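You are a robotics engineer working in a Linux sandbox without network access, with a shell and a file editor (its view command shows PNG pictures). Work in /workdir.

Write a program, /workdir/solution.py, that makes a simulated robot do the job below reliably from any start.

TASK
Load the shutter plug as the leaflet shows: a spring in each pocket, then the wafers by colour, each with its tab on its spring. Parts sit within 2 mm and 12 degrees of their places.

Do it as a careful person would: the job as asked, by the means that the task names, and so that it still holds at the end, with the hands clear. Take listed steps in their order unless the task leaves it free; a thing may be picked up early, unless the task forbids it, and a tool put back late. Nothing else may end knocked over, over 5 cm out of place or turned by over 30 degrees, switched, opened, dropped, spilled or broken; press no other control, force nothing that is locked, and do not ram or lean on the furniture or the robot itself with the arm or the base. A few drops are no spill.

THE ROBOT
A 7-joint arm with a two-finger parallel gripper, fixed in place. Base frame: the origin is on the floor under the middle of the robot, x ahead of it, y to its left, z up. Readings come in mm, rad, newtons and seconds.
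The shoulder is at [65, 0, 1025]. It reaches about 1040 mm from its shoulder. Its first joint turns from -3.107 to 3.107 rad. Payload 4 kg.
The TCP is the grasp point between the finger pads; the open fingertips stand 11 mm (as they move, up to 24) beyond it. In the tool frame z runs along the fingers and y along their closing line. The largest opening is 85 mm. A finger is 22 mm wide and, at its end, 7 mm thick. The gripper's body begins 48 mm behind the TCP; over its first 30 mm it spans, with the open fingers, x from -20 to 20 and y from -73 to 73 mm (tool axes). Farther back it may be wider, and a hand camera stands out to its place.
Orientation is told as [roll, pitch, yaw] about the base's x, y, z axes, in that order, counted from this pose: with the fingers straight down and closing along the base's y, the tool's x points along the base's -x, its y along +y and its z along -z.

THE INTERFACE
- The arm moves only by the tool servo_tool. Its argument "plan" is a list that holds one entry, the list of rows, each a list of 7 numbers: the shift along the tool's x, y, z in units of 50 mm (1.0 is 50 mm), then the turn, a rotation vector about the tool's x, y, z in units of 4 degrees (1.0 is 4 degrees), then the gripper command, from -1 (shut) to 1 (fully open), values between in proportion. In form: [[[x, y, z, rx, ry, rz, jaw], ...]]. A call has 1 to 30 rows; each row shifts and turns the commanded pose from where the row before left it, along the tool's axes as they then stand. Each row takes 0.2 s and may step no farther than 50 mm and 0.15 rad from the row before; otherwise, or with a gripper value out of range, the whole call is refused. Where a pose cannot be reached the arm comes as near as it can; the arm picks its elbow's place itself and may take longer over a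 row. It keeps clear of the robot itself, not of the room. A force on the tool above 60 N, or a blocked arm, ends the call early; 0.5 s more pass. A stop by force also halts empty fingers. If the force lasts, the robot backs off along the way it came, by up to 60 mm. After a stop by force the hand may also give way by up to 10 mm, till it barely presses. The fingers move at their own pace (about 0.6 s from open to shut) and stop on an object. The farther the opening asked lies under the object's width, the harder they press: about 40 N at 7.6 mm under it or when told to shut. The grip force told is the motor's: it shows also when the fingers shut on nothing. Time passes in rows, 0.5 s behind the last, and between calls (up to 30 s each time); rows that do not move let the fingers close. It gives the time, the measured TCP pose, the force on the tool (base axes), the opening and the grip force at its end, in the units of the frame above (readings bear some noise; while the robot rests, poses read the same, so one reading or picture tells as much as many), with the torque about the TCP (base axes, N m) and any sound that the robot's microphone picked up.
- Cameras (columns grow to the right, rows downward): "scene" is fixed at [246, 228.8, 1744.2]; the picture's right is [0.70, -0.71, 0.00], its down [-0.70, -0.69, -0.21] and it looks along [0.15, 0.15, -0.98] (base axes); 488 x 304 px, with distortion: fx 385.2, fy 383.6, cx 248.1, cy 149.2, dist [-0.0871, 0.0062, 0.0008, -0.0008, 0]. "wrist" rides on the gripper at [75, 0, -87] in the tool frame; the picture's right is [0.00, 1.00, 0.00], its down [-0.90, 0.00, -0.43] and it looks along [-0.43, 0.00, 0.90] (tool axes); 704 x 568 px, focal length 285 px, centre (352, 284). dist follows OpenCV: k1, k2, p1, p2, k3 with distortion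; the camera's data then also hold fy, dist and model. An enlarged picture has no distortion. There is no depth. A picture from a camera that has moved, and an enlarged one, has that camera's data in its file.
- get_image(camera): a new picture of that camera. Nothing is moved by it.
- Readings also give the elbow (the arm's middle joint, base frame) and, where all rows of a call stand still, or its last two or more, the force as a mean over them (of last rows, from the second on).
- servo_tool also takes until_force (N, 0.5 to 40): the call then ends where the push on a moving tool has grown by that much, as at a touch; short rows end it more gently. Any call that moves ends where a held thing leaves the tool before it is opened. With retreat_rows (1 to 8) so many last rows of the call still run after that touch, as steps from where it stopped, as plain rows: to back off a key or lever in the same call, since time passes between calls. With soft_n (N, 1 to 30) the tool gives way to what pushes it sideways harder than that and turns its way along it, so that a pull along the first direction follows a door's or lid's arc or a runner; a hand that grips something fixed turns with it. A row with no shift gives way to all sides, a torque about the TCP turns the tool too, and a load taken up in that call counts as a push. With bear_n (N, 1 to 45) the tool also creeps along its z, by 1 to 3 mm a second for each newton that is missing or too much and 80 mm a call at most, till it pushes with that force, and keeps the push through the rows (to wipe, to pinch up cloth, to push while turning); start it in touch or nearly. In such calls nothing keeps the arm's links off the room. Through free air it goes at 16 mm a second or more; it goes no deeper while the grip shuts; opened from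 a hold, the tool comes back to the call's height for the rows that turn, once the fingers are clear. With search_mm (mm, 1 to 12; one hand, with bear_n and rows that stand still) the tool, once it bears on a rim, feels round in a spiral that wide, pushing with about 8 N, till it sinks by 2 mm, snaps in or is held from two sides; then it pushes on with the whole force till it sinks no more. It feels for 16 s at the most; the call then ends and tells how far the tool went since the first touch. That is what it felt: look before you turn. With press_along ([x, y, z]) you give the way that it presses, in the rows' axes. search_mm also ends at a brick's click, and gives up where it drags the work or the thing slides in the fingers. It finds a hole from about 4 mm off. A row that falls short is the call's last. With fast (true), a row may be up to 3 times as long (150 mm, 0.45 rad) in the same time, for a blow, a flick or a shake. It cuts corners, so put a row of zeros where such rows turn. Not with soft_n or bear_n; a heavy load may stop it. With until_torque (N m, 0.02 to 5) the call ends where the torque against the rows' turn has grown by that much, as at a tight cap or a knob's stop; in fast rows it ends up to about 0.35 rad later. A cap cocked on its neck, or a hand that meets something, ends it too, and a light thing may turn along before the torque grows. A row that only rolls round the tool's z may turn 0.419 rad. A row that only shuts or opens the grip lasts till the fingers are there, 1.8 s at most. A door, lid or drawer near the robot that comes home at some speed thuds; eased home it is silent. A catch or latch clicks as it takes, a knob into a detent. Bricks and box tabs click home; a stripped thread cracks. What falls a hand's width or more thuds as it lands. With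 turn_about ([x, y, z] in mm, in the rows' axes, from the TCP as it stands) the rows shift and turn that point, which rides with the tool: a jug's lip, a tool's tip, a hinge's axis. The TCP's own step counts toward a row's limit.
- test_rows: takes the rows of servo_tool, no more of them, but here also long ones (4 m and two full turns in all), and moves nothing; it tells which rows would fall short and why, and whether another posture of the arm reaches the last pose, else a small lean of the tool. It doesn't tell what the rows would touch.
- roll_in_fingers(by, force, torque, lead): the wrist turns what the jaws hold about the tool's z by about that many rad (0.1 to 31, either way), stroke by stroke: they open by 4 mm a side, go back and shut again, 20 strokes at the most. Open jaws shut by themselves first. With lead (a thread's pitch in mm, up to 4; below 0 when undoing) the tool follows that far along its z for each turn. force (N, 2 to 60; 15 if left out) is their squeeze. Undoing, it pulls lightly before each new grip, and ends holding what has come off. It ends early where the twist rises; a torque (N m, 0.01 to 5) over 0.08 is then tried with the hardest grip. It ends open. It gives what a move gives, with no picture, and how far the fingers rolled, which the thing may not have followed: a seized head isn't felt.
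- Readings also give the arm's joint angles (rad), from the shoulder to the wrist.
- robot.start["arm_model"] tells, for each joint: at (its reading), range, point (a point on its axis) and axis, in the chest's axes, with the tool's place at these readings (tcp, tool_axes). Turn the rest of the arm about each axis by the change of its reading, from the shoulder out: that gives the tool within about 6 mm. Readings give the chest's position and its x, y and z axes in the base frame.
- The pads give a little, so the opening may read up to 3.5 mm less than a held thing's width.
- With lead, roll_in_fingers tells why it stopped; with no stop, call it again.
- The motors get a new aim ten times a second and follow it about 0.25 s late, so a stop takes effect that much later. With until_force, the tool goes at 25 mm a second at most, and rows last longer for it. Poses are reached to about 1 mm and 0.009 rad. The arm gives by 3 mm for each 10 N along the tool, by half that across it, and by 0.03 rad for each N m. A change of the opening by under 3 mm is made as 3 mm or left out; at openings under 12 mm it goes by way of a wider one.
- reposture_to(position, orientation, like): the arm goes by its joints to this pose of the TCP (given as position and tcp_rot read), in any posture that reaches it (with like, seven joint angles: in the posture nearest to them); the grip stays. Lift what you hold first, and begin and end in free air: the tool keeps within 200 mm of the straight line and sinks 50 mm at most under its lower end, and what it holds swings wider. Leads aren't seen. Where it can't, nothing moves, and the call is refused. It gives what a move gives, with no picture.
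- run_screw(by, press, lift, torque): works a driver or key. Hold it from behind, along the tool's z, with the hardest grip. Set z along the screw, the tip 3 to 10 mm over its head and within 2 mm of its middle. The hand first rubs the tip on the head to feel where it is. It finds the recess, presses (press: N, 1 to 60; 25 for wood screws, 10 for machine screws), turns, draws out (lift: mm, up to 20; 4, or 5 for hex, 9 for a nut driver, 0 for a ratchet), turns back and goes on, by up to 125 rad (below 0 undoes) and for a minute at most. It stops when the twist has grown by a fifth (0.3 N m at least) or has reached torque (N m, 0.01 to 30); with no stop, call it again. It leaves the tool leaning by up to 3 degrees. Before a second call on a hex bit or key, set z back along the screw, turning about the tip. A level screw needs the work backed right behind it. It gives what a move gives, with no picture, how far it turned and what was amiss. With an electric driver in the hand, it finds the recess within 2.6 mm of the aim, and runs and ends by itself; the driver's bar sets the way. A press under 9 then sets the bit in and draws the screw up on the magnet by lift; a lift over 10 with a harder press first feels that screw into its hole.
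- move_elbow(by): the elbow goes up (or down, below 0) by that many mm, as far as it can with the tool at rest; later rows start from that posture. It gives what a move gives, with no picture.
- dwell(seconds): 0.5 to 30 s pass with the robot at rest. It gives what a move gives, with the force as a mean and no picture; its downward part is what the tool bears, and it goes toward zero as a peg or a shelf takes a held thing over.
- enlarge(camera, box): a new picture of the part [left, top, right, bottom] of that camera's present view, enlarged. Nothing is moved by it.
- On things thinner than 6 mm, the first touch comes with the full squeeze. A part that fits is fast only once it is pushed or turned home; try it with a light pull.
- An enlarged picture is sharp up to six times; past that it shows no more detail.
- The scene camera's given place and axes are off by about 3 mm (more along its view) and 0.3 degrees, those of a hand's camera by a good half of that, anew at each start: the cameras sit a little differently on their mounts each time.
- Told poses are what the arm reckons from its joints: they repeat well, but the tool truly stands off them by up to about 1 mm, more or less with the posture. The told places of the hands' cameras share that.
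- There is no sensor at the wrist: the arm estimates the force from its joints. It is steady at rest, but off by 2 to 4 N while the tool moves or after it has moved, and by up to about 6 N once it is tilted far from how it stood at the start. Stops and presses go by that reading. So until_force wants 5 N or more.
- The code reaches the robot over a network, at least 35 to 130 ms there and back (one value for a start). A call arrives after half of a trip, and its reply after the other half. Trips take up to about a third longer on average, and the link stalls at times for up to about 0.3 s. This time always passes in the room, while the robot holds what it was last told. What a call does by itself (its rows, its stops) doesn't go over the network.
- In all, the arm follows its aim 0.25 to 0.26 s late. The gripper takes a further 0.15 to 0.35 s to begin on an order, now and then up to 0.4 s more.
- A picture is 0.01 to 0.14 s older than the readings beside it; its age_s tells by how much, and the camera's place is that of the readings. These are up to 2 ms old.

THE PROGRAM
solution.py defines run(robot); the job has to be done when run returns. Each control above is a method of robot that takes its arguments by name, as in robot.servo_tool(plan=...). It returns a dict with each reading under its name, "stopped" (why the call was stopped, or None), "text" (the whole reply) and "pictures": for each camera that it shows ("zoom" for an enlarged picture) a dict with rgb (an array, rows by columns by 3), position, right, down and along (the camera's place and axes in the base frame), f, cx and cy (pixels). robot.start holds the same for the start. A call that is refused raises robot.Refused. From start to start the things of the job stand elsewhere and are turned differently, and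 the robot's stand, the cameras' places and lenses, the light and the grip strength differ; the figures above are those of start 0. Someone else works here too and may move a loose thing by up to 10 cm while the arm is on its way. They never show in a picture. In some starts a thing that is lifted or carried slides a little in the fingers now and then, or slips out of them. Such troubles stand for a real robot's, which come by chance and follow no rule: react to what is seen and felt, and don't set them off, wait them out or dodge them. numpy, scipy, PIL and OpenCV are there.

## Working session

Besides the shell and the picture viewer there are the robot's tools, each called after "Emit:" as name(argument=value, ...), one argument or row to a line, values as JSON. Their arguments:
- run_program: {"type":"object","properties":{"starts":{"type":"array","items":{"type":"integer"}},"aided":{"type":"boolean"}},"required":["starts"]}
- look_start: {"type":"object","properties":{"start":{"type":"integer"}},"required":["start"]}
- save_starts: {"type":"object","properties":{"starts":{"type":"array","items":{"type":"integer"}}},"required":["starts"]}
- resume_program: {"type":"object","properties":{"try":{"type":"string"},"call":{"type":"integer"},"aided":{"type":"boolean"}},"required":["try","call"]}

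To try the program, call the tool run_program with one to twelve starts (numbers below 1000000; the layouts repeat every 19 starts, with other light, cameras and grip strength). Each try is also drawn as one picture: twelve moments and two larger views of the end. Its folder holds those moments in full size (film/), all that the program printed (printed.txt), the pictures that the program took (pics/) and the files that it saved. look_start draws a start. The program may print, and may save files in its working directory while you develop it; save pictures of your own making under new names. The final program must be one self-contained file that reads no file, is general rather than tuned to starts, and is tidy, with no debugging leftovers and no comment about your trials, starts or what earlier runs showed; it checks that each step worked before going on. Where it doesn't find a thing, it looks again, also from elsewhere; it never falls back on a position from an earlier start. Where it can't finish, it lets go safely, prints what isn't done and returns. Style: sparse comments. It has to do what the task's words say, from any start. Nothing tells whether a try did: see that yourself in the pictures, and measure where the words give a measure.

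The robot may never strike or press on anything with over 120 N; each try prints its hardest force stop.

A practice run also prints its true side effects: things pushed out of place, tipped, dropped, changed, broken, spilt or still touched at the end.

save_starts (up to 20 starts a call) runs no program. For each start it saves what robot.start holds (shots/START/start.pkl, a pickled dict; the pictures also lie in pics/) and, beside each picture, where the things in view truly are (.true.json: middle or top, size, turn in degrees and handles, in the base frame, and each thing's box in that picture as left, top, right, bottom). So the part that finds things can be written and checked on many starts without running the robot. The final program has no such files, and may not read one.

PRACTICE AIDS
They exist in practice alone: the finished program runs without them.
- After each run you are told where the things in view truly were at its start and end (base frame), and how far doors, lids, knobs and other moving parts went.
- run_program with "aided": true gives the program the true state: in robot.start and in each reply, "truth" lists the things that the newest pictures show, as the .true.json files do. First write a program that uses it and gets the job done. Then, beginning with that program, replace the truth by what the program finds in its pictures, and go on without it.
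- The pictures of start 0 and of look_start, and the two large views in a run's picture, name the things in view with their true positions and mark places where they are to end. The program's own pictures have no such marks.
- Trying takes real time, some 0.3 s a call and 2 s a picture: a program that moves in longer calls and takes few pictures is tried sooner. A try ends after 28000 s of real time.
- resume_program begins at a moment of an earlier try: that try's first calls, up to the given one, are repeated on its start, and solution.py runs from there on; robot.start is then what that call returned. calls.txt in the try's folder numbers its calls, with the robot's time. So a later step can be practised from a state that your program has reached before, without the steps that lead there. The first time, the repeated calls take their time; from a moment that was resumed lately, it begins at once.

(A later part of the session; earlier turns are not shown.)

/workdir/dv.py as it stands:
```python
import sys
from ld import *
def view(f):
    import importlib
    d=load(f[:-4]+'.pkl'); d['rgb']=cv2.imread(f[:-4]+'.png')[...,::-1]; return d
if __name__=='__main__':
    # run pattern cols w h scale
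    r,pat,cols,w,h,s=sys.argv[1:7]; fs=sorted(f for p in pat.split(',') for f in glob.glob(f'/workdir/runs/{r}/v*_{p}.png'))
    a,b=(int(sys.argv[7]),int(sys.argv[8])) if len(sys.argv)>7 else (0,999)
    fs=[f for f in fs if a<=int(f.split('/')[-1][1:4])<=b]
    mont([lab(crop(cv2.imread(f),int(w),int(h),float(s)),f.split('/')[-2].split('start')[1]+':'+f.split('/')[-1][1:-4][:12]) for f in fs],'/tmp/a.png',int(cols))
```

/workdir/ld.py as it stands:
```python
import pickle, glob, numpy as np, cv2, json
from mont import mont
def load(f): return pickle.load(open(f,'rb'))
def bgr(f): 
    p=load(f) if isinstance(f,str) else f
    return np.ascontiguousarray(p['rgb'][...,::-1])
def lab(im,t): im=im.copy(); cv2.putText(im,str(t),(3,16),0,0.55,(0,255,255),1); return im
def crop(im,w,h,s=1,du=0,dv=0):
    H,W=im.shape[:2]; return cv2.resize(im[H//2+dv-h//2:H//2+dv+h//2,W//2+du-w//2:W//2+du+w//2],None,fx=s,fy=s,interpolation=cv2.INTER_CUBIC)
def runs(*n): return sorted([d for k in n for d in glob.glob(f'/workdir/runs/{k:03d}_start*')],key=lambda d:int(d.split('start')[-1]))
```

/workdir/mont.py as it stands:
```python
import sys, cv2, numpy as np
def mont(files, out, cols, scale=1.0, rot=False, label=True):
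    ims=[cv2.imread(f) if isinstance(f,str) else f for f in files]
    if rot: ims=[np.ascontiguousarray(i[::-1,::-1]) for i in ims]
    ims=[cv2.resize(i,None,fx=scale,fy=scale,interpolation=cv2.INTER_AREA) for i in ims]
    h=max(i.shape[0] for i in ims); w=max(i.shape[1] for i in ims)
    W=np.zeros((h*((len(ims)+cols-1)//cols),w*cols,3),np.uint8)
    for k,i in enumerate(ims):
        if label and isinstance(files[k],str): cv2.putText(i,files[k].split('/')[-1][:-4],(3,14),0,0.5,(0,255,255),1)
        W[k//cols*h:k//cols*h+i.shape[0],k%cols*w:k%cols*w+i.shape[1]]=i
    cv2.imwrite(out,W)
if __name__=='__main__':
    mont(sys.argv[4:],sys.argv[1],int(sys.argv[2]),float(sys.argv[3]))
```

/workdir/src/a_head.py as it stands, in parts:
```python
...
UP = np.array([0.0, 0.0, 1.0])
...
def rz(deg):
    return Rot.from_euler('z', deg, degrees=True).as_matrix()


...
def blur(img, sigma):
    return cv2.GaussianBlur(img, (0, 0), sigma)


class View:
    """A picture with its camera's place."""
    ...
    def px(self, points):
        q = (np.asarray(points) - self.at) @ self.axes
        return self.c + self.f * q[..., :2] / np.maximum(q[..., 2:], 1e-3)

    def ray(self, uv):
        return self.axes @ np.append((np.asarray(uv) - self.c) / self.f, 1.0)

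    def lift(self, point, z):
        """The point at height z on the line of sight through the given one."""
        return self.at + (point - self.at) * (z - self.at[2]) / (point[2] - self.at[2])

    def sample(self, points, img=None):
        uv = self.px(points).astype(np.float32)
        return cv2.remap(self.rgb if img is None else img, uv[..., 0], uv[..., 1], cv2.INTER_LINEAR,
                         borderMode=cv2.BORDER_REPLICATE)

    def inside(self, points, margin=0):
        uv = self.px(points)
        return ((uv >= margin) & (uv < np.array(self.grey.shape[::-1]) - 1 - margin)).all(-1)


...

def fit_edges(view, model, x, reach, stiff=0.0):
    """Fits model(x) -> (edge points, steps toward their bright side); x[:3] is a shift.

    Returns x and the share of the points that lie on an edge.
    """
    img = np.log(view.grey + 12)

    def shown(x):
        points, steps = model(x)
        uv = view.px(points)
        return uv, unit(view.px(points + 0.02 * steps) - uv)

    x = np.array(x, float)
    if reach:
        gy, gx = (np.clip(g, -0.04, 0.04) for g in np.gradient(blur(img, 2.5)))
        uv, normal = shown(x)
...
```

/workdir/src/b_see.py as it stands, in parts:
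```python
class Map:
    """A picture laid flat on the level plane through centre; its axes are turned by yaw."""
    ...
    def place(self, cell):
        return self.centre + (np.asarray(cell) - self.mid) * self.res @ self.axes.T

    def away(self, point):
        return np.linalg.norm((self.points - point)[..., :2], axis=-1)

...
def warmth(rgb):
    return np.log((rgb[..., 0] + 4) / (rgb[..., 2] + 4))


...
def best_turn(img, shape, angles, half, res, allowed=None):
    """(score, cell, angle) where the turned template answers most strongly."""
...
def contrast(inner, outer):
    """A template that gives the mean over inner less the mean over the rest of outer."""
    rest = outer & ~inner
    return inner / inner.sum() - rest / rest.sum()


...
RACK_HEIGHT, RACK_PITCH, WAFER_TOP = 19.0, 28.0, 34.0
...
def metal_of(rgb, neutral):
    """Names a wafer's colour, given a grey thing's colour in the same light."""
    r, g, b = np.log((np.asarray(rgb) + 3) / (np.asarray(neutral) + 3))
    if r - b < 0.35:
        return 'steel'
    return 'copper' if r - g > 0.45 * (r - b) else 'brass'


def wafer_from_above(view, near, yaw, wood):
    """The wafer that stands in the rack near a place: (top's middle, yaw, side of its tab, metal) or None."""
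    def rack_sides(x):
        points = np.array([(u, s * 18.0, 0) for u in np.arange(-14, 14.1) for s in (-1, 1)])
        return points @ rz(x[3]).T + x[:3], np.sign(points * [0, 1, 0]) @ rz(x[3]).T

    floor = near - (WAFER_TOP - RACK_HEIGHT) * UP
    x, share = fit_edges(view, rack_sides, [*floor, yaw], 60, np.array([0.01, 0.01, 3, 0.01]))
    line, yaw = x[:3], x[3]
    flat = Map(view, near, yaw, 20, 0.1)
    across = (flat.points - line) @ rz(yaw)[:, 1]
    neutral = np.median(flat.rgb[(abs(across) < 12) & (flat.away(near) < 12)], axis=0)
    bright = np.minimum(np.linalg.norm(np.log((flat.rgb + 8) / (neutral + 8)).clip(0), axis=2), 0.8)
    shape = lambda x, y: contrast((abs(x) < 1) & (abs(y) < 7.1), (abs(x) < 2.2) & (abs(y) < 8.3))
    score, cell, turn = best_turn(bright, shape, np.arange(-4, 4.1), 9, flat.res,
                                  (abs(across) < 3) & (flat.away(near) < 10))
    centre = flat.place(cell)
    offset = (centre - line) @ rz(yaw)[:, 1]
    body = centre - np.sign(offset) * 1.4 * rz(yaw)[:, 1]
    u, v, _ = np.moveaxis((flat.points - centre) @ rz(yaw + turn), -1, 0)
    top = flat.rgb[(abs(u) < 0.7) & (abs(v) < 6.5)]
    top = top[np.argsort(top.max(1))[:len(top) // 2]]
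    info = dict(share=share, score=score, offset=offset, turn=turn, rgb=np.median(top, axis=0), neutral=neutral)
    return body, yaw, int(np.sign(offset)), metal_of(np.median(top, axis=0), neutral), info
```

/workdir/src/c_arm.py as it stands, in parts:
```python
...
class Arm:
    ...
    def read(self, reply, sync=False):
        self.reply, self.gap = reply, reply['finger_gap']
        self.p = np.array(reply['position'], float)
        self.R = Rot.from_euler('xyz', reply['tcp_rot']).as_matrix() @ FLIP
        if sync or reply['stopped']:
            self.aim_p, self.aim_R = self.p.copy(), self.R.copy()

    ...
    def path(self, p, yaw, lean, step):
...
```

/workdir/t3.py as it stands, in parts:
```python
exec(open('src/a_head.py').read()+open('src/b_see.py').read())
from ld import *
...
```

```bash
cd /workdir; cat runs/019_start10/log.txt | tail -95; python3 dv.py 019_start10 wafer,pre 4 704 568 0.6
```

```text
    (0, 0, 3) [-0.15  0.    1.  ] [ 3.15 -7.54  5.6 ] [-1.0, 3.4, 2.6]
      [v038_check t=220.9]
   in pocket [ 3.93 -7.8   8.5 ] 0.44468272
      [v039_spring t=223.2]
ring [314.68 403.44 751.17] 0.73099536 (array([317.83, 403.44, 742.97]), 0, 0.038091111928224564)
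      [v040_wide t=223.2]
down [ 0.04  0.01 -0.3 ]
held [ 8.02  0.13 30.71] 4.0
      [v041_held0 t=240.5]
lifted 4.0 None
      [v042_held1 t=243.4]
      [v043_held2 t=256.7]
slot 5 at [16.6  -9.99 14.4 ] 4.0
    (0, 0, 6) [-0.15 -0.28 -0.5 ] [16.46 -9.7   7.9 ] [-0.1, 1.6, 0.9]
    (0, 2, 0) [ 0.   -0.26  0.2 ] [16.47 -7.44  8.1 ] [-0.2, 1.3, -0.4]
    (0, 0, 3) [-0.01  0.   -0.2 ] [16.47 -7.46  4.9 ] [-0.7, 2.2, 1.0]
      [v044_check t=266.5]
   in pocket [16.42 -7.97  8.5 ] 0.18345463
      [v045_plug t=271.8]
fit (array([495.22, 388.33, 776.91]), -44.81994257104169, 0.834920634920635)
rack (array([643.22, 246.33, 759.91]), 137.0)
      [v046_wafer t=274.6]
wafer [647.03 223.18 774.91] -54.48197865647356 -1 steel {'share': 0.0, 'score': 0.0, 'offset': -37.414533417847814, 'turn': -4.0, 'rgb': array([63.98, 64.42, 57.84], dtype=float32), 'neutral': array([70.48, 70.41, 63.16], dtype=float32)}
      [v047_pre t=282.0]
down [-0.21  0.48 -0.1 ]
held [ 5.75  0.37 40.59] 0.0
      [v048_wheld0 t=286.1]
lifted 0.0 None
      [v049_wheld1 t=289.1]
      [v050_wafer t=295.0]
wafer [565.05 288.94 774.91] -32.16060335288215 -1 brass {'share': 0.0, 'score': 0.0, 'offset': -4.488853165973482, 'turn': -4.0, 'rgb': array([114.  ,  98.53,  63.  ], dtype=float32), 'neutral': array([64.28, 64.64, 57.99], dtype=float32)}
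      [v051_pre t=308.0]
down [ 0.31  0.15 -0.  ]
held [ 6.88 -0.2  40.47] 0.0
      [v052_wheld0 t=312.0]
lifted 0.0 None
      [v053_wheld1 t=314.9]
      [v054_wafer t=320.6]
wafer [639.9  260.32 774.91] -52.42397150426072 -1 steel {'share': 0.0, 'score': 0.3113754689693451, 'offset': -2.9362393311728923, 'turn': 4.0, 'rgb': array([80.71, 81.14, 73.26], dtype=float32), 'neutral': array([75.77, 76.27, 68.66], dtype=float32)}
      [v055_pre t=330.7]
down [ 0.26 -0.2  -0.1 ]
held [ 6.42 -0.06 41.29] 2.0
      [v056_wheld0 t=334.6]
lifted 2.0 None
      [v057_wheld1 t=337.5]
      [v058_wheld2 t=348.0]
slot 2 at [-3.09 -0.11 13.8 ] 2.0
    4 [-0.35 -0.06  0.9 ] [-3.01  0.25 10.7 ] [0.8, 4.2, 2.4]
    3 [-0.21 -0.07  2.5 ] [-3.02  0.54 10.21] [-0.1, 3.3, 7.7]
      [v059_wcheck t=356.5]
      [v060_wafer t=362.4]
wafer [652.29 234.19 774.91] -42.6752905255181 -1 steel {'share': 0.0, 'score': 0.5877866744995117, 'offset': -1.1519884098352358, 'turn': -4.0, 'rgb': array([107.94, 111.37,  99.04], dtype=float32), 'neutral': array([65.77, 66.26, 59.46], dtype=float32)}
      [v061_pre t=375.3]
down [ 0.45  0.34 -0.3 ]
held [ 6.27  0.73 40.57] 2.0
      [v062_wheld0 t=379.5]
lifted 2.0 None
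      [v063_wheld1 t=382.4]
      [v064_wheld2 t=393.8]
slot 3 at [ 3.47 -0.07 13.22] 2.0
    4 [-0.    0.17 -0.3 ] [ 3.33 -0.07  8.92] [0.6, 1.5, 2.2]
    3 [-0.28 -0.14  2.6 ] [3.4  0.3  8.53] [0.3, 0.3, 4.9]
      [v065_wcheck t=402.3]
      [v066_wafer t=404.9]
wafer [691.68 193.61 774.91] -43.0 -1 copper {'share': 0.0, 'score': 0.6577249765396118, 'offset': -2.9785446060142786, 'turn': -3.0, 'rgb': array([157.81,  80.94,  39.31], dtype=float32), 'neutral': array([76.49, 76.88, 69.  ], dtype=float32)}
      [v067_pre t=417.6]
down [-0.33 -0.06  0.2 ]
held [ 5.23 -0.27 40.8 ] 2.0
      [v068_wheld0 t=421.7]
lifted 2.0 None
      [v069_wheld1 t=424.6]
      [v070_wheld2 t=438.0]
slot 4 at [10.17  0.46 13.7 ] 2.0
    4 [-0.28  0.01  0.1 ] [10.17  0.75  9.8 ] [-0.9, 1.6, 0.4]
    3 [0.64 0.08 1.4 ] [10.1   0.19  8.21] [-0.4, 1.5, 2.7]
    3 [-0.71 -0.    2.8 ] [10.1   0.98  8.02] [-0.4, 0.8, 6.5]
      [v071_wcheck t=448.1]
      [v072_wafer t=454.0]
wafer [610.64 270.82 774.91] -43.30367395006083 1 brass {'share': 0.3103448275862069, 'score': 0.697914719581604, 'offset': 0.5273034048582239, 'turn': -2.0, 'rgb': array([127.2 ,  98.5 ,  32.44], dtype=float32), 'neutral': array([57.91, 58.13, 51.44], dtype=float32)}
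      [v073_pre t=466.8]
down [ 0.27  0.27 -0.7 ]
held [ 6.47  0.14 40.19] 2.0
      [v074_wheld0 t=470.9]
lifted 2.0 None
      [v075_wheld1 t=473.9]
      [v076_wheld2 t=485.3]
slot 5 at [16.06  0.22 14.  ] 2.0
    4 [-0.21  0.48 -0.4 ] [15.57  0.44  9.6 ] [0.2, 0.2, 1.4]
    3 [0.85 0.14 0.1 ] [15.42 -0.41  6.7 ] [0.6, 0.7, 0.8]
    3 [-0.21 -0.08 -0.5 ] [15.5 -0.2  3.2] [-0.1, 1.7, 0.2]
    3 [-0.42 -0.29  0.7 ] [15.78  0.22  0.9 ] [-0.7, 1.5, 2.1]
    3 [-0.35 -0.22  1.4 ] [15.99  0.66 -0.69] [-0.4, 1.3, 4.0]
      [v077_wcheck t=497.9]
      [v078_end t=501.6]
real time 293.4255266189575
```

View /tmp/a.png

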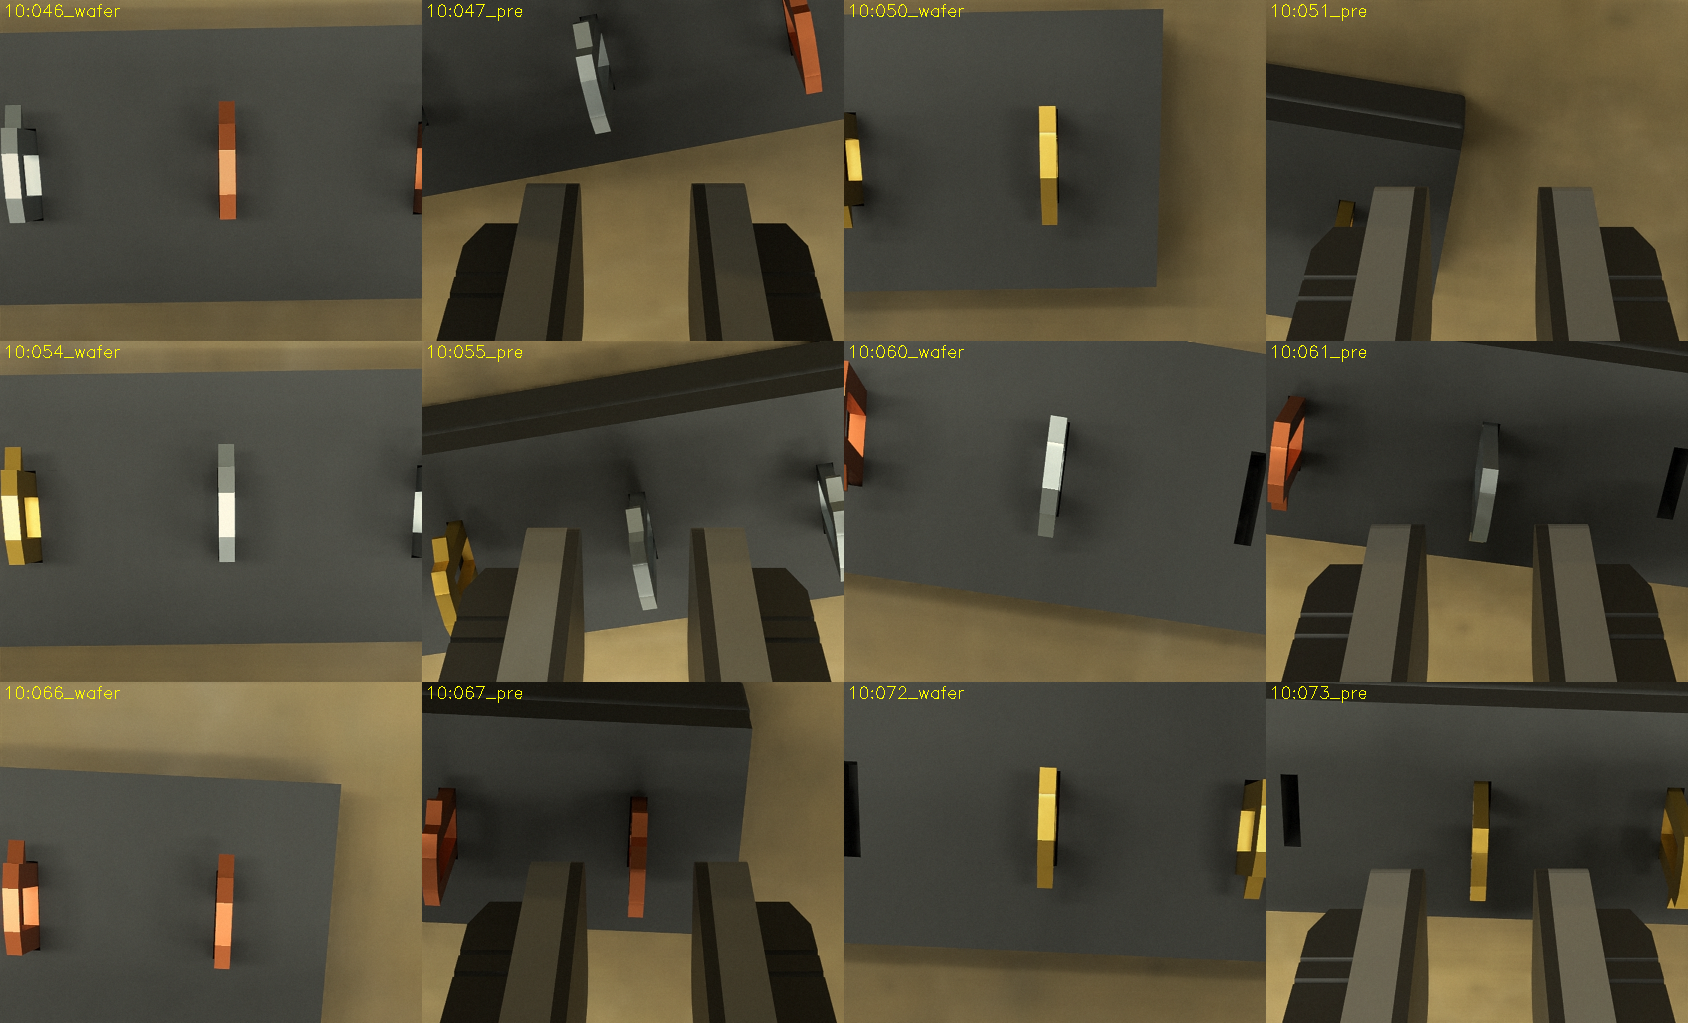

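```bash
cd /workdir; python3 dv.py 019_start10 wheld0,wheld1,wheld2,wcheck 4 704 568 0.6 56 78; tail -30 runs/019_start10/calls.txt | cut -c1-200
```

```text
296 455.9 s servo_tool
297 457.2 s servo_tool
298 458.6 s servo_tool
299 461.5 s servo_tool
300 464.1 s servo_tool
301 466.8 s servo_tool
302 467.0 s enlarge
303 468.7 s servo_tool
304 470.9 s servo_tool
305 471.1 s enlarge
306 472.6 s servo_tool
307 473.9 s servo_tool
308 474.1 s enlarge
309 479.8 s servo_tool
310 481.0 s servo_tool
311 482.5 s servo_tool
312 485.3 s servo_tool
313 485.5 s enlarge
314 487.0 s servo_tool
315 488.4 s servo_tool
316 489.9 s servo_tool
317 491.3 s servo_tool
318 492.8 s servo_tool
319 495.0 s servo_tool
320 496.4 s servo_tool
321 497.9 s servo_tool
322 498.1 s enlarge
323 501.6 s servo_tool
324 501.8 s enlarge
325 503.5 s servo_tool
```

View /tmp/a.png

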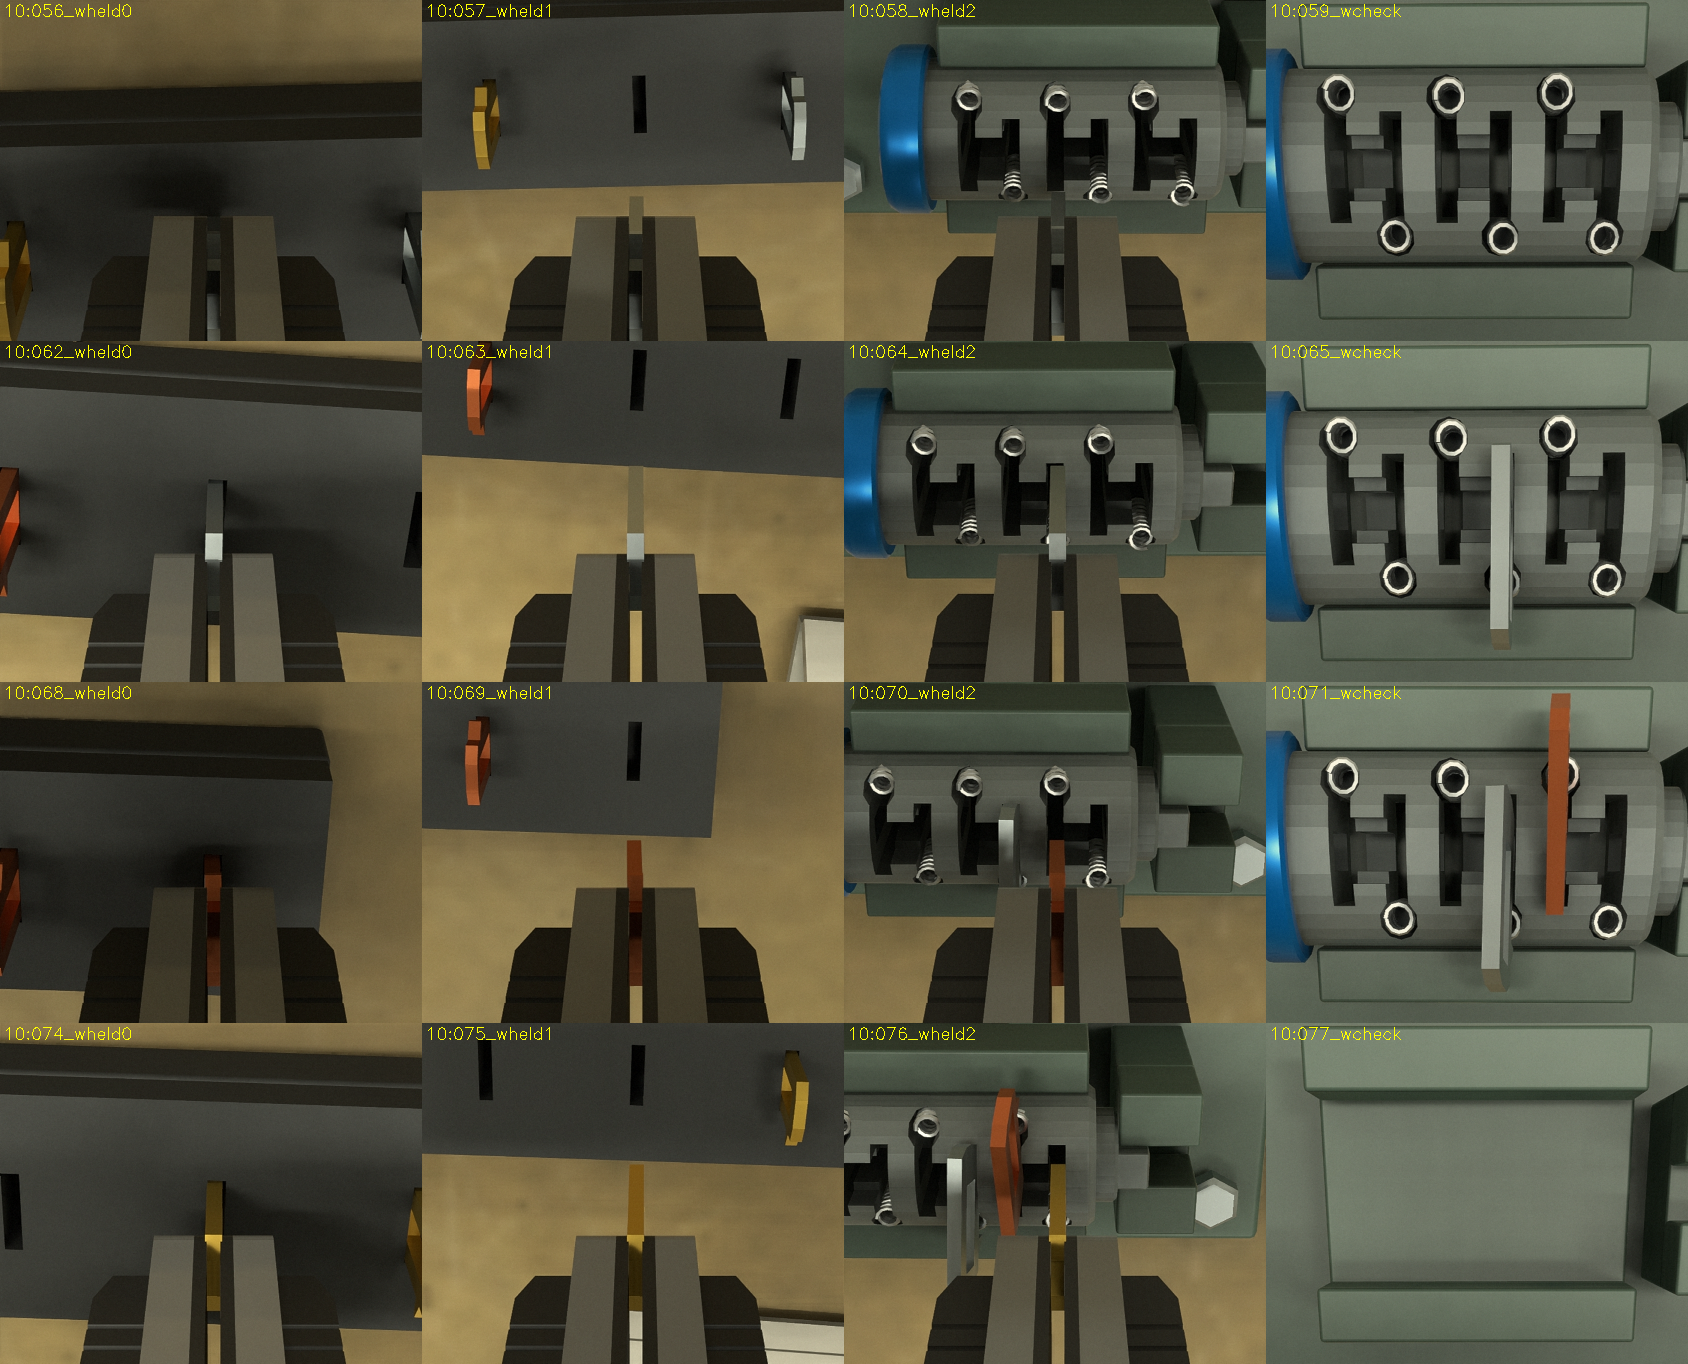

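```bash
cd /workdir; python3 - <<'E'
import json,glob
t=json.load(open(glob.glob('shots/10/pics/*scene*.true.json')[0]))
print(type(t)); 
for o in (t if isinstance(t,list) else t.get('things',t)): print(json.dumps(o)[:330])
E
ls runs/017_start11 | tr '\n' ' '
```

```text
<class 'dict'>
{"name": "brass wafer", "centre": [593.0, 293.0, 763.0], "size": [2.0, 14.0, 22.0], "yaw": -42.0, "tilt": 0, "foot_top_z": [752.0, 774.0]}
{"name": "spring holder", "centre": [354.0, 488.0, 750.0], "size": [132.0, 36.0, 20.0], "yaw": -45.0, "tilt": 0, "foot_top_z": [740.0, 759.0], "box": [168, 136, 220, 154]}
calls.txt film film.png fing.pkl log.txt over.pkl p135_0.pkl p135_1.pkl p45_0.pkl p45_1.pkl pics printed.txt s0.pkl s1.pkl s2.pkl s3.pkl s4.pkl s5.pkl scene.pkl solution.py t00.pkl t01.pkl t10.pkl t11.pkl t20.pkl t21.pkl t30.pkl t31.pkl truth.json w0.pkl w1.pkl w2.pkl w3.pkl w4.pkl 
```

```bash
cd /workdir; python3 - <<'E'
import json,glob
t=json.load(open('runs/017_start11/truth.json'))
print(type(t), len(t))
def show(o,d=0):
    if isinstance(o,list):
        for k in o: show(k)
    else: print(json.dumps(o)[:260])
show(t)
E
python3 - <<'E'
import sys; sys.path.insert(0,'/workdir')
from ld import *
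ims=[]
for d in runs(16,17):
    for k in (0,3):
        try: ims.append(lab(crop(bgr(d+f'/w{k}.pkl'),704,568,0.45),d.split('start')[1]+f':w{k}'))
        except Exception as e: print(d,e)
mont(ims,'/tmp/a.png',6)
E
```

```text
<class 'list'> 17
{"name": "wafer spring", "centre": [264.0, 587.0, 746.0], "size": [4.0, 4.0, 11.0], "yaw": 82.0, "tilt": 0, "foot_top_z": [740.0, 751.0]}
{"name": "copper wafer", "centre": [522.0, 134.0, 763.0], "size": [2.0, 14.0, 22.0], "yaw": -18.0, "tilt": 0, "foot_top_z": [752.0, 774.0]}
{"name": "steel wafer", "centre": [468.0, 151.0, 763.0], "size": [2.0, 14.0, 22.0], "yaw": -18.0, "tilt": 0, "foot_top_z": [752.0, 774.0]}
{"name": "steel wafer", "centre": [442.0, 160.0, 763.0], "size": [2.0, 14.0, 22.0], "yaw": -18.0, "tilt": 0, "foot_top_z": [752.0, 774.0]}
{"name": "copper wafer", "centre": [495.0, 143.0, 763.0], "size": [2.0, 14.0, 22.0], "yaw": -18.0, "tilt": 0, "foot_top_z": [752.0, 774.0]}
{"name": "shutter plug", "centre": [424.0, 389.0, 776.0], "size": [59.0, 26.0, 26.0], "yaw": -45.0, "tilt": 0, "foot_top_z": [763.0, 789.0]}
{"name": "wafer holder", "centre": [455.0, 154.0, 749.0], "size": [172.0, 36.0, 19.0], "yaw": -18.0, "tilt": 0, "foot_top_z": [740.0, 759.0]}
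{"name": "spring holder", "centre": [283.0, 488.0, 750.0], "size": [132.0, 36.0, 20.0], "yaw": -45.0, "tilt": 0, "foot_top_z": [740.0, 759.0]}
{"name": "leaflet", "centre": [565.0, 588.0, 873.0], "size": [420.0, 193.0, 265.0], "yaw": -53.0, "tilt": 0, "foot_top_z": [740.0, 1005.0]}
{"name": "wafer spring", "centre": [245.0, 485.0, 746.0], "size": [4.0, 4.0, 11.0], "yaw": 81.0, "tilt": 0, "foot_top_z": [740.0, 751.0]}
{"name": "wafer spring", "centre": [269.0, 457.0, 746.0], "size": [4.0, 4.0, 11.0], "yaw": -172.0, "tilt": 0, "foot_top_z": [740.0, 751.0]}
{"name": "brass wafer", "centre": [415.0, 168.0, 763.0], "size": [2.0, 14.0, 22.0], "yaw": -18.0, "tilt": 0, "foot_top_z": [752.0, 774.0]}
{"name": "wafer spring", "centre": [345.0, 406.0, 746.0], "size": [4.0, 4.0, 11.0], "yaw": -172.0, "tilt": 0, "foot_top_z": [740.0, 751.0]}
{"name": "wafer spring", "centre": [395.0, 453.0, 746.0], "size": [4.0, 4.0, 11.0], "yaw": 162.0, "tilt": 0, "foot_top_z": [740.0, 751.0]}
{"name": "wafer spring", "centre": [354.0, 525.0, 746.0], "size": [4.0, 4.0, 11.0], "yaw": 85.0, "tilt": 0, "foot_top_z": [740.0, 751.0]}
{"name": "sealed carton", "centre": [385.0, 986.0, 772.0], "size": [150.0, 100.0, 65.0], "yaw": -49.0, "tilt": 0, "foot_top_z": [740.0, 805.0]}
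{"name": "brass wafer", "centre": [388.0, 177.0, 763.0], "size": [2.0, 14.0, 22.0], "yaw": -18.0, "tilt": 0, "foot_top_z": [752.0, 774.0]}
```

View /tmp/a.png

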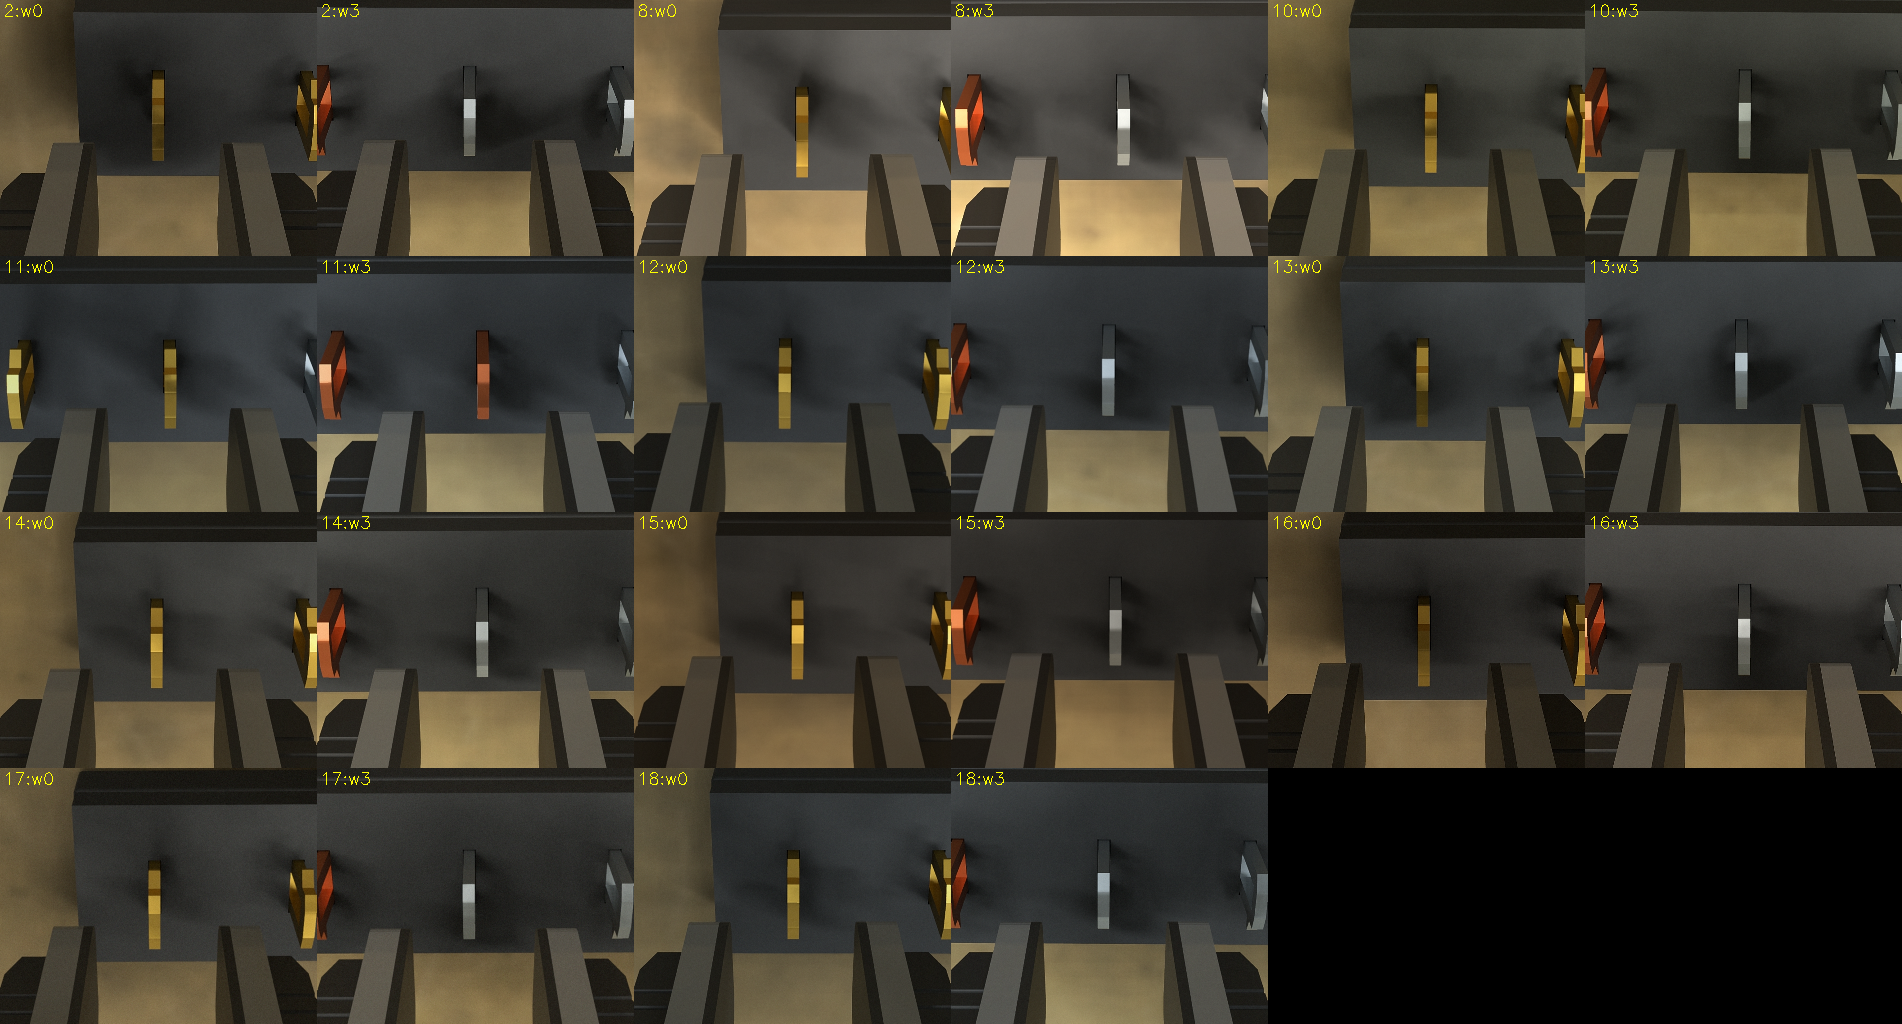

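```bash
cd /workdir; python3 - <<'E'
s=open('src/b_see.py').read()
s=s[:s.index('def wafer_from_above')]
s+='''def wafer_from_above(view, near, yaw):
    """The wafer that stands in the rack near a place: (top's middle, yaw, side of its tab, metal) or None."""
    flat = Map(view, near, yaw, 20, 0.2)
    neutral = np.median(flat.rgb[flat.away(near) < 10], axis=0)
    bright = np.log((flat.rgb + 8) / (neutral + 8)).max(2).clip(0, 0.4)
    shape = lambda x, y: contrast((abs(x) < 1) & (abs(y) < 7.1), (abs(x) < 2.2) & (abs(y) < 8.3))
    score, cell, turn = best_turn(bright, shape, range(-12, 13, 2), 9, flat.res,
                                  (blur(bright, 4 / flat.res) < 0.15) & (flat.away(near) < 10))
    if score < 0.15:
        return None
    rows = [(s, y, -s, 0) for s in (-1, 1) for y in np.arange(-6.5, 6.6, 0.5)]
    rows = np.array(rows + [(x, s * 7.15, 0, -s) for s in (-1, 1) for x in np.arange(-0.6, 0.61, 0.15)])
    points, steps = np.insert(rows[:, :2], 2, -1.5, axis=1), np.insert(rows[:, 2:], 2, 0, axis=1)
    x, share = fit_edges(view, lambda x: (points @ rz(x[3]).T + x[:3], steps @ rz(x[3]).T),
                         [*flat.place(cell), yaw + turn], 0, np.array([0, 0, 30, 0]), view.rgb.max(2))
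    centre, yaw = x[:3], x[3]
    # The tab makes the outline stand off the rack's middle.
    floor = Map(view, centre - (WAFER_TOP - RACK_HEIGHT) * UP, yaw, (9, 23), 0.1)
    rise = gaussian_filter1d(np.median(np.log(floor.grey + 12), axis=1), 3, order=1)
    offset = -((np.argmax(rise[375:445]) + 375 + np.argmin(rise[15:85]) + 15) / 2 - 230) * floor.res
    top = Map(view, centre, yaw, (0.6, 6.6), 0.1).rgb.reshape(-1, 3)
    top = np.median(top[np.argsort(top.max(1))[:len(top) // 2]], axis=0)
    tab = int(np.sign(offset))
    return centre - tab * 1.4 * rz(yaw)[:, 1], yaw, tab, metal_of(top, neutral), dict(score=score, share=share, offset=offset, top=top, neutral=neutral)
'''
open('src/b_see.py','w').write(s)
s=open('src/a_head.py').read()
s=s.replace("def fit_edges(view, model, x, reach, stiff=0.0):","def fit_edges(view, model, x, reach, stiff=0.0, light=None):").replace("img = np.log(view.grey + 12)\n\n    def shown","img = np.log((view.grey if light is None else light) + 12)\n\n    def shown")
open('src/a_head.py','w').write(s)
E
cat > see.py <<'E'
import glob, numpy as np
exec(open('/workdir/src/a_head.py').read()+open('/workdir/src/b_see.py').read())
from ld import *
import dv
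def V(f):
    d=dv.view(f); v=View(d,d['at'],d['axes']); v.d=d; return v
def mid(v,z): return v.lift(v.at+v.ray([352,284]),z)
np.set_printoptions(suppress=True,precision=2,linewidth=200,legacy='1.25')
E
cat > t5.py <<'E'
from see import *
ims=[]
for f in sorted(glob.glob('runs/019_start10/v*_wafer.png')):
    v=V(f); near=mid(v,774.9); r=wafer_from_above(v,near,-43); print(f[-14:],near,r)
    im=v.rgb[...,::-1].astype(np.uint8).copy()
    P,yaw,tab=r[:3]
    pts=np.array([[-1,-5.75,-1.5],[1,-5.75,-1.5],[1,8.55,-1.5],[-1,8.55,-1.5]])*[1,tab,1]@rz(yaw).T+P
    for q in v.px(pts): cv2.circle(im,tuple((q*16).astype(int)),24,(0,255,0),-1,cv2.LINE_AA,4)
    ims.append(crop(im,300,400,1))
mont(ims,'/tmp/a.png',6)
E
python3 t5.py
```

```text
v046_wafer.png [673.78 218.14 774.9 ] (array([675.25, 216.58, 774.9 ]), -41.90429631294482, 1, 'copper', {'score': 0.3407125771045685, 'share': 0.5694444444444444, 'offset': 1.5, 'top': array([144.25,  73.65,  34.97], dtype=float32), 'neutral': array([67.2 , 67.23, 59.87], dtype=float32)})
v050_wafer.png [592.33 293.81 774.9 ] (array([591.9, 291.9, 774.9]), -41.69950962192837, 1, 'brass', {'score': 0.33013224601745605, 'share': 0.6388888888888888, 'offset': 0.1, 'top': array([130.51, 100.87,  33.38], dtype=float32), 'neutral': array([57.6 , 57.67, 50.45], dtype=float32)})
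v054_wafer.png [632.77 256.22 774.9 ] (array([634.04, 254.62, 774.9 ]), -41.938711507611636, 1, 'steel', {'score': 0.3538343906402588, 'share': 0.75, 'offset': 1.55, 'top': array([140.63, 143.28, 127.62], dtype=float32), 'neutral': array([74.08, 74.66, 67.16], dtype=float32)})
v060_wafer.png [653.61 236.37 774.9 ] (array([652.27, 233.95, 774.9 ]), -50.751024359290845, -1, 'steel', {'score': 0.34190043807029724, 'share': 0.4583333333333333, 'offset': -0.5, 'top': array([108.3 , 111.53,  99.16], dtype=float32), 'neutral': array([64.7 , 65.16, 58.4 ], dtype=float32)})
v066_wafer.png [694.26 198.81 774.9 ] (array([691.55, 193.43, 774.9 ]), -45.86347828824434, -1, 'copper', {'score': 0.36133873462677, 'share': 0.5833333333333334, 'offset': -0.9, 'top': array([158.  ,  81.1 ,  39.57], dtype=float32), 'neutral': array([76.74, 77.15, 69.22], dtype=float32)})
v072_wafer.png [612.52 274.58 774.9 ] (array([612.43, 272.64, 774.9 ]), -44.45819111403482, -1, 'brass', {'score': 0.3270310163497925, 'share': 0.6527777777777778, 'offset': -0.8, 'top': array([127.27,  98.57,  32.57], dtype=float32), 'neutral': array([56.23, 56.41, 49.46], dtype=float32)})
```

View /tmp/a.png

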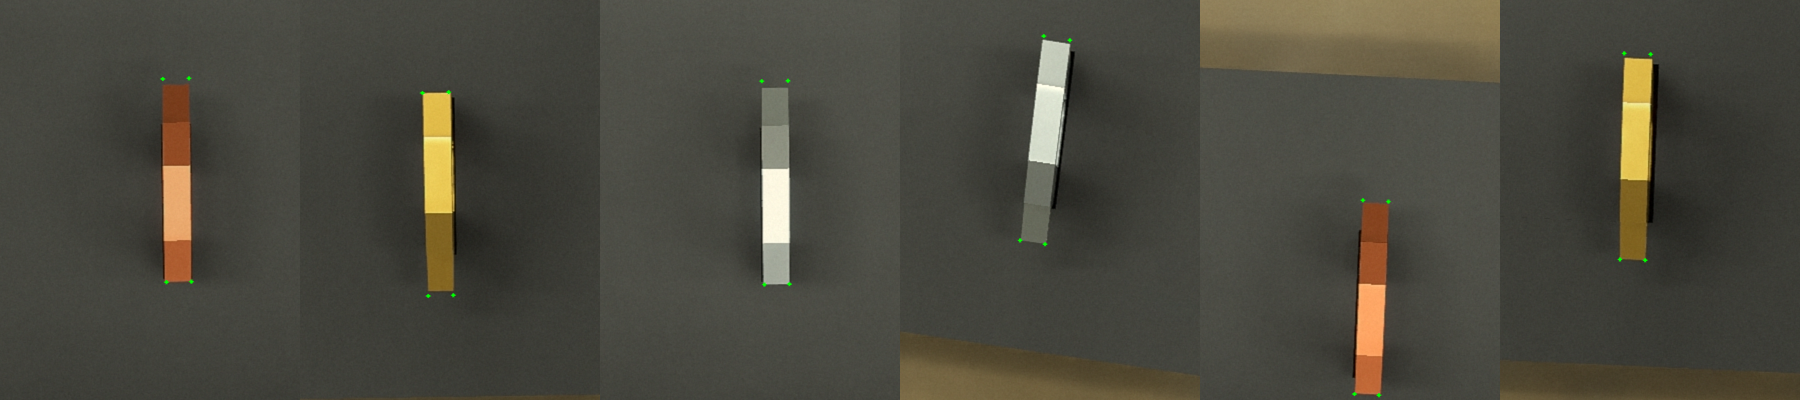

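```bash
cd /workdir; cat > t6.py <<'E'
from see import *
ims=[]
for f in sorted(glob.glob('runs/019_start10/v*_wafer.png')):
    v=V(f); near=mid(v,774.9); r=wafer_from_above(v,near,-43)
    P,yaw,tab=r[:3]; c=P+tab*1.4*rz(yaw)[:,1]
    fl=Map(v,c-15*UP,yaw,(9,23),0.1); ims.append(fl.rgb[...,::-1].astype(np.uint8))
    rise = gaussian_filter1d(np.median(np.log(fl.grey + 12), axis=1), 3, order=1)
    print(np.argmax(rise[375:445]) + 375 , np.argmin(rise[15:85]) + 15, (v.at-c)@rz(yaw))
    t=Map(v,c-1.5*UP,yaw,(0.6,9),0.05); g=np.log(t.rgb.max(2).mean(1)+12); r=gaussian_filter1d(g,2,order=1)
    from scipy.signal import find_peaks
    k=find_peaks(abs(r),height=0.006)[0]; print('   ',(k-180)*0.05,r[k]*100)
mont(ims,'/tmp/a.png',6)
E
python3 t6.py
```

```text
391 39 [ -1.53  -0.76 146.26]
    [-7.15 -4.15  1.2   4.2   6.75] [14.08  5.09 -8.47 -3.59 -7.74]
419 39 [ -1.37   0.44 145.47]
    [-7.15 -4.35 -4.1   1.2   6.85] [ 20.75  -0.7    2.58 -10.81 -12.51]
390 39 [ -1.87  -0.89 146.02]
    [-7.15 -4.15  1.15  4.1   6.7 ] [14.15  6.64 -9.48 -3.51 -7.94]
414 56 [ -2.15   3.51 146.57]
    [-6.9  -3.9  -3.6   1.4   4.4   7.15] [ 17.79   4.88  -1.08 -12.4   -1.6   -8.09]
395 83 [ -1.24   7.05 146.02]
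    [-7.15 -4.15  1.15  4.2   7.  ] [15.42  4.49 -8.3  -3.75 -7.66]
418 58 [ -1.69   2.67 145.82]
    [-6.85 -4.1  -3.85  1.45  7.15] [ 20.21  -0.67   2.49 -10.42 -12.37]
```

View /tmp/a.png

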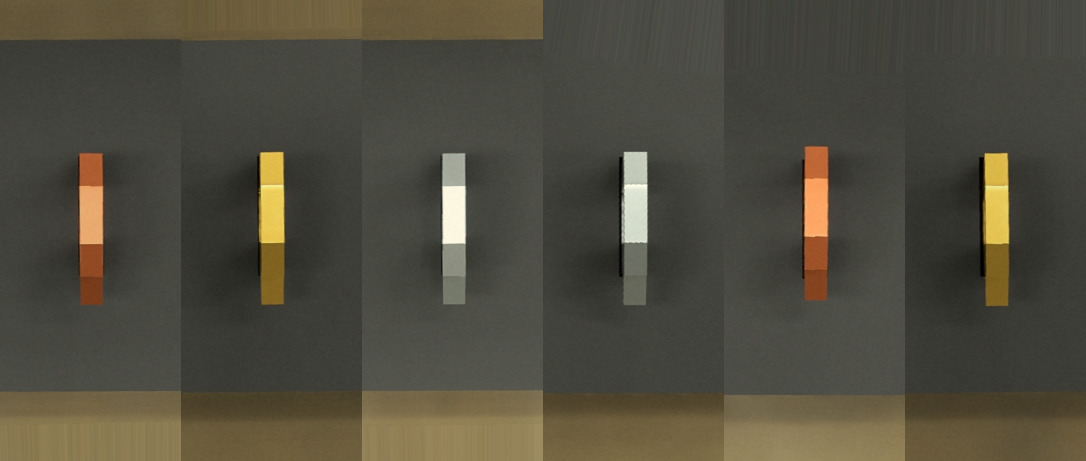

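```bash
cd /workdir; python3 - <<'E'
s=open('src/b_see.py').read()
a=s.index("    # The tab makes the outline"); b=s.index("    top = Map(view, centre, yaw, (0.6")
s=s[:a]+'''    # The tab shifts the outline toward one edge of the rack.
    probes = np.array([[(u, s * 17.6, RACK_HEIGHT - WAFER_TOP) for u in range(-8, 9)] for s in (1, -1)])
    probes = probes @ rz(yaw).T + centre
    beyond = abs(np.median(warmth(view.sample(probes)), axis=1) - warmth(neutral)) > 0.25
    tab = np.sign((np.where(beyond, 1, -1) * view.inside(probes).all(1)) @ [1, -1])
'''+s[b:]
s=s.replace("    tab = int(np.sign(offset))\n","").replace("tab * 1.4","tab * 1.3").replace("offset=offset, ","").replace("s * 7.15, 0","s * 7.0, 0").replace("(abs(y) < 7.1)","(abs(y) < 7)")
open('src/b_see.py','w').write(s)
E
python3 t5.py
python3 - <<'E'
import sys; sys.path.insert(0,'/workdir')
from ld import *
ims=[lab(crop(bgr(d+'/over.pkl'),704,568,0.68),d.split('start')[1]) for d in runs(16,17)]
mont(ims,'/tmp/a.png',4)
for d in runs(16,17):
    t=json.load(open(d+'/truth.json'))
    print(d,[(o['centre'],o['tilt'],o['foot_top_z']) for o in t if o['name']=='wafer spring' and (o['tilt'] or o['foot_top_z'][0]>741)])
E
```

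```text
v046_wafer.png [673.78 218.14 774.9 ] (array([675.11, 216.56, 774.9 ]), -42.306724695460154, 1, 'copper', {'score': 0.34538131952285767, 'share': 0.7083333333333334, 'top': array([144.6 ,  73.96,  35.  ], dtype=float32), 'neutral': array([67.2 , 67.23, 59.87], dtype=float32)})
v050_wafer.png [592.33 293.81 774.9 ] (array([591.86, 291.85, 774.9 ]), -41.71212522633804, 1, 'brass', {'score': 0.3319271206855774, 'share': 0.75, 'top': array([130.57, 100.8 ,  33.45], dtype=float32), 'neutral': array([57.6 , 57.67, 50.45], dtype=float32)})
v054_wafer.png [632.77 256.22 774.9 ] (array([633.87, 254.51, 774.9 ]), -42.26361371196473, 1, 'steel', {'score': 0.35980090498924255, 'share': 0.6805555555555556, 'top': array([141.  , 143.9 , 128.04], dtype=float32), 'neutral': array([74.08, 74.66, 67.16], dtype=float32)})
v060_wafer.png [653.61 236.37 774.9 ] (array([650.21, 232.37, 774.91]), -50.927715767028914, 1, 'steel', {'score': 0.3439490497112274, 'share': 0.4444444444444444, 'top': array([108.15, 111.43,  99.1 ], dtype=float32), 'neutral': array([64.7 , 65.16, 58.4 ], dtype=float32)})
v066_wafer.png [694.26 198.81 774.9 ] (array([689.6 , 191.54, 774.91]), -45.856940082733765, 1, 'copper', {'score': 0.36193177103996277, 'share': 0.5833333333333334, 'top': array([158.  ,  81.17,  39.51], dtype=float32), 'neutral': array([76.74, 77.15, 69.22], dtype=float32)})
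v072_wafer.png [612.52 274.58 774.9 ] (array([610.64, 270.82, 774.9 ]), -44.44284068140334, 1, 'brass', {'score': 0.3281780183315277, 'share': 0.75, 'top': array([127.25,  98.5 ,  32.44], dtype=float32), 'neutral': array([56.23, 56.41, 49.46], dtype=float32)})
/workdir/runs/016_start2 []
/workdir/runs/016_start8 []
/workdir/runs/016_start10 []
/workdir/runs/017_start11 []
/workdir/runs/017_start12 []
/workdir/runs/017_start13 []
/workdir/runs/017_start14 [([260.0, 467.0, 742.0], 90, [739.0, 744.0])]
/workdir/runs/017_start15 []
/workdir/runs/017_start16 [([425.0, 492.0, 742.0], 90, [739.0, 744.0])]
/workdir/runs/017_start17 []
/workdir/runs/017_start18 []
```

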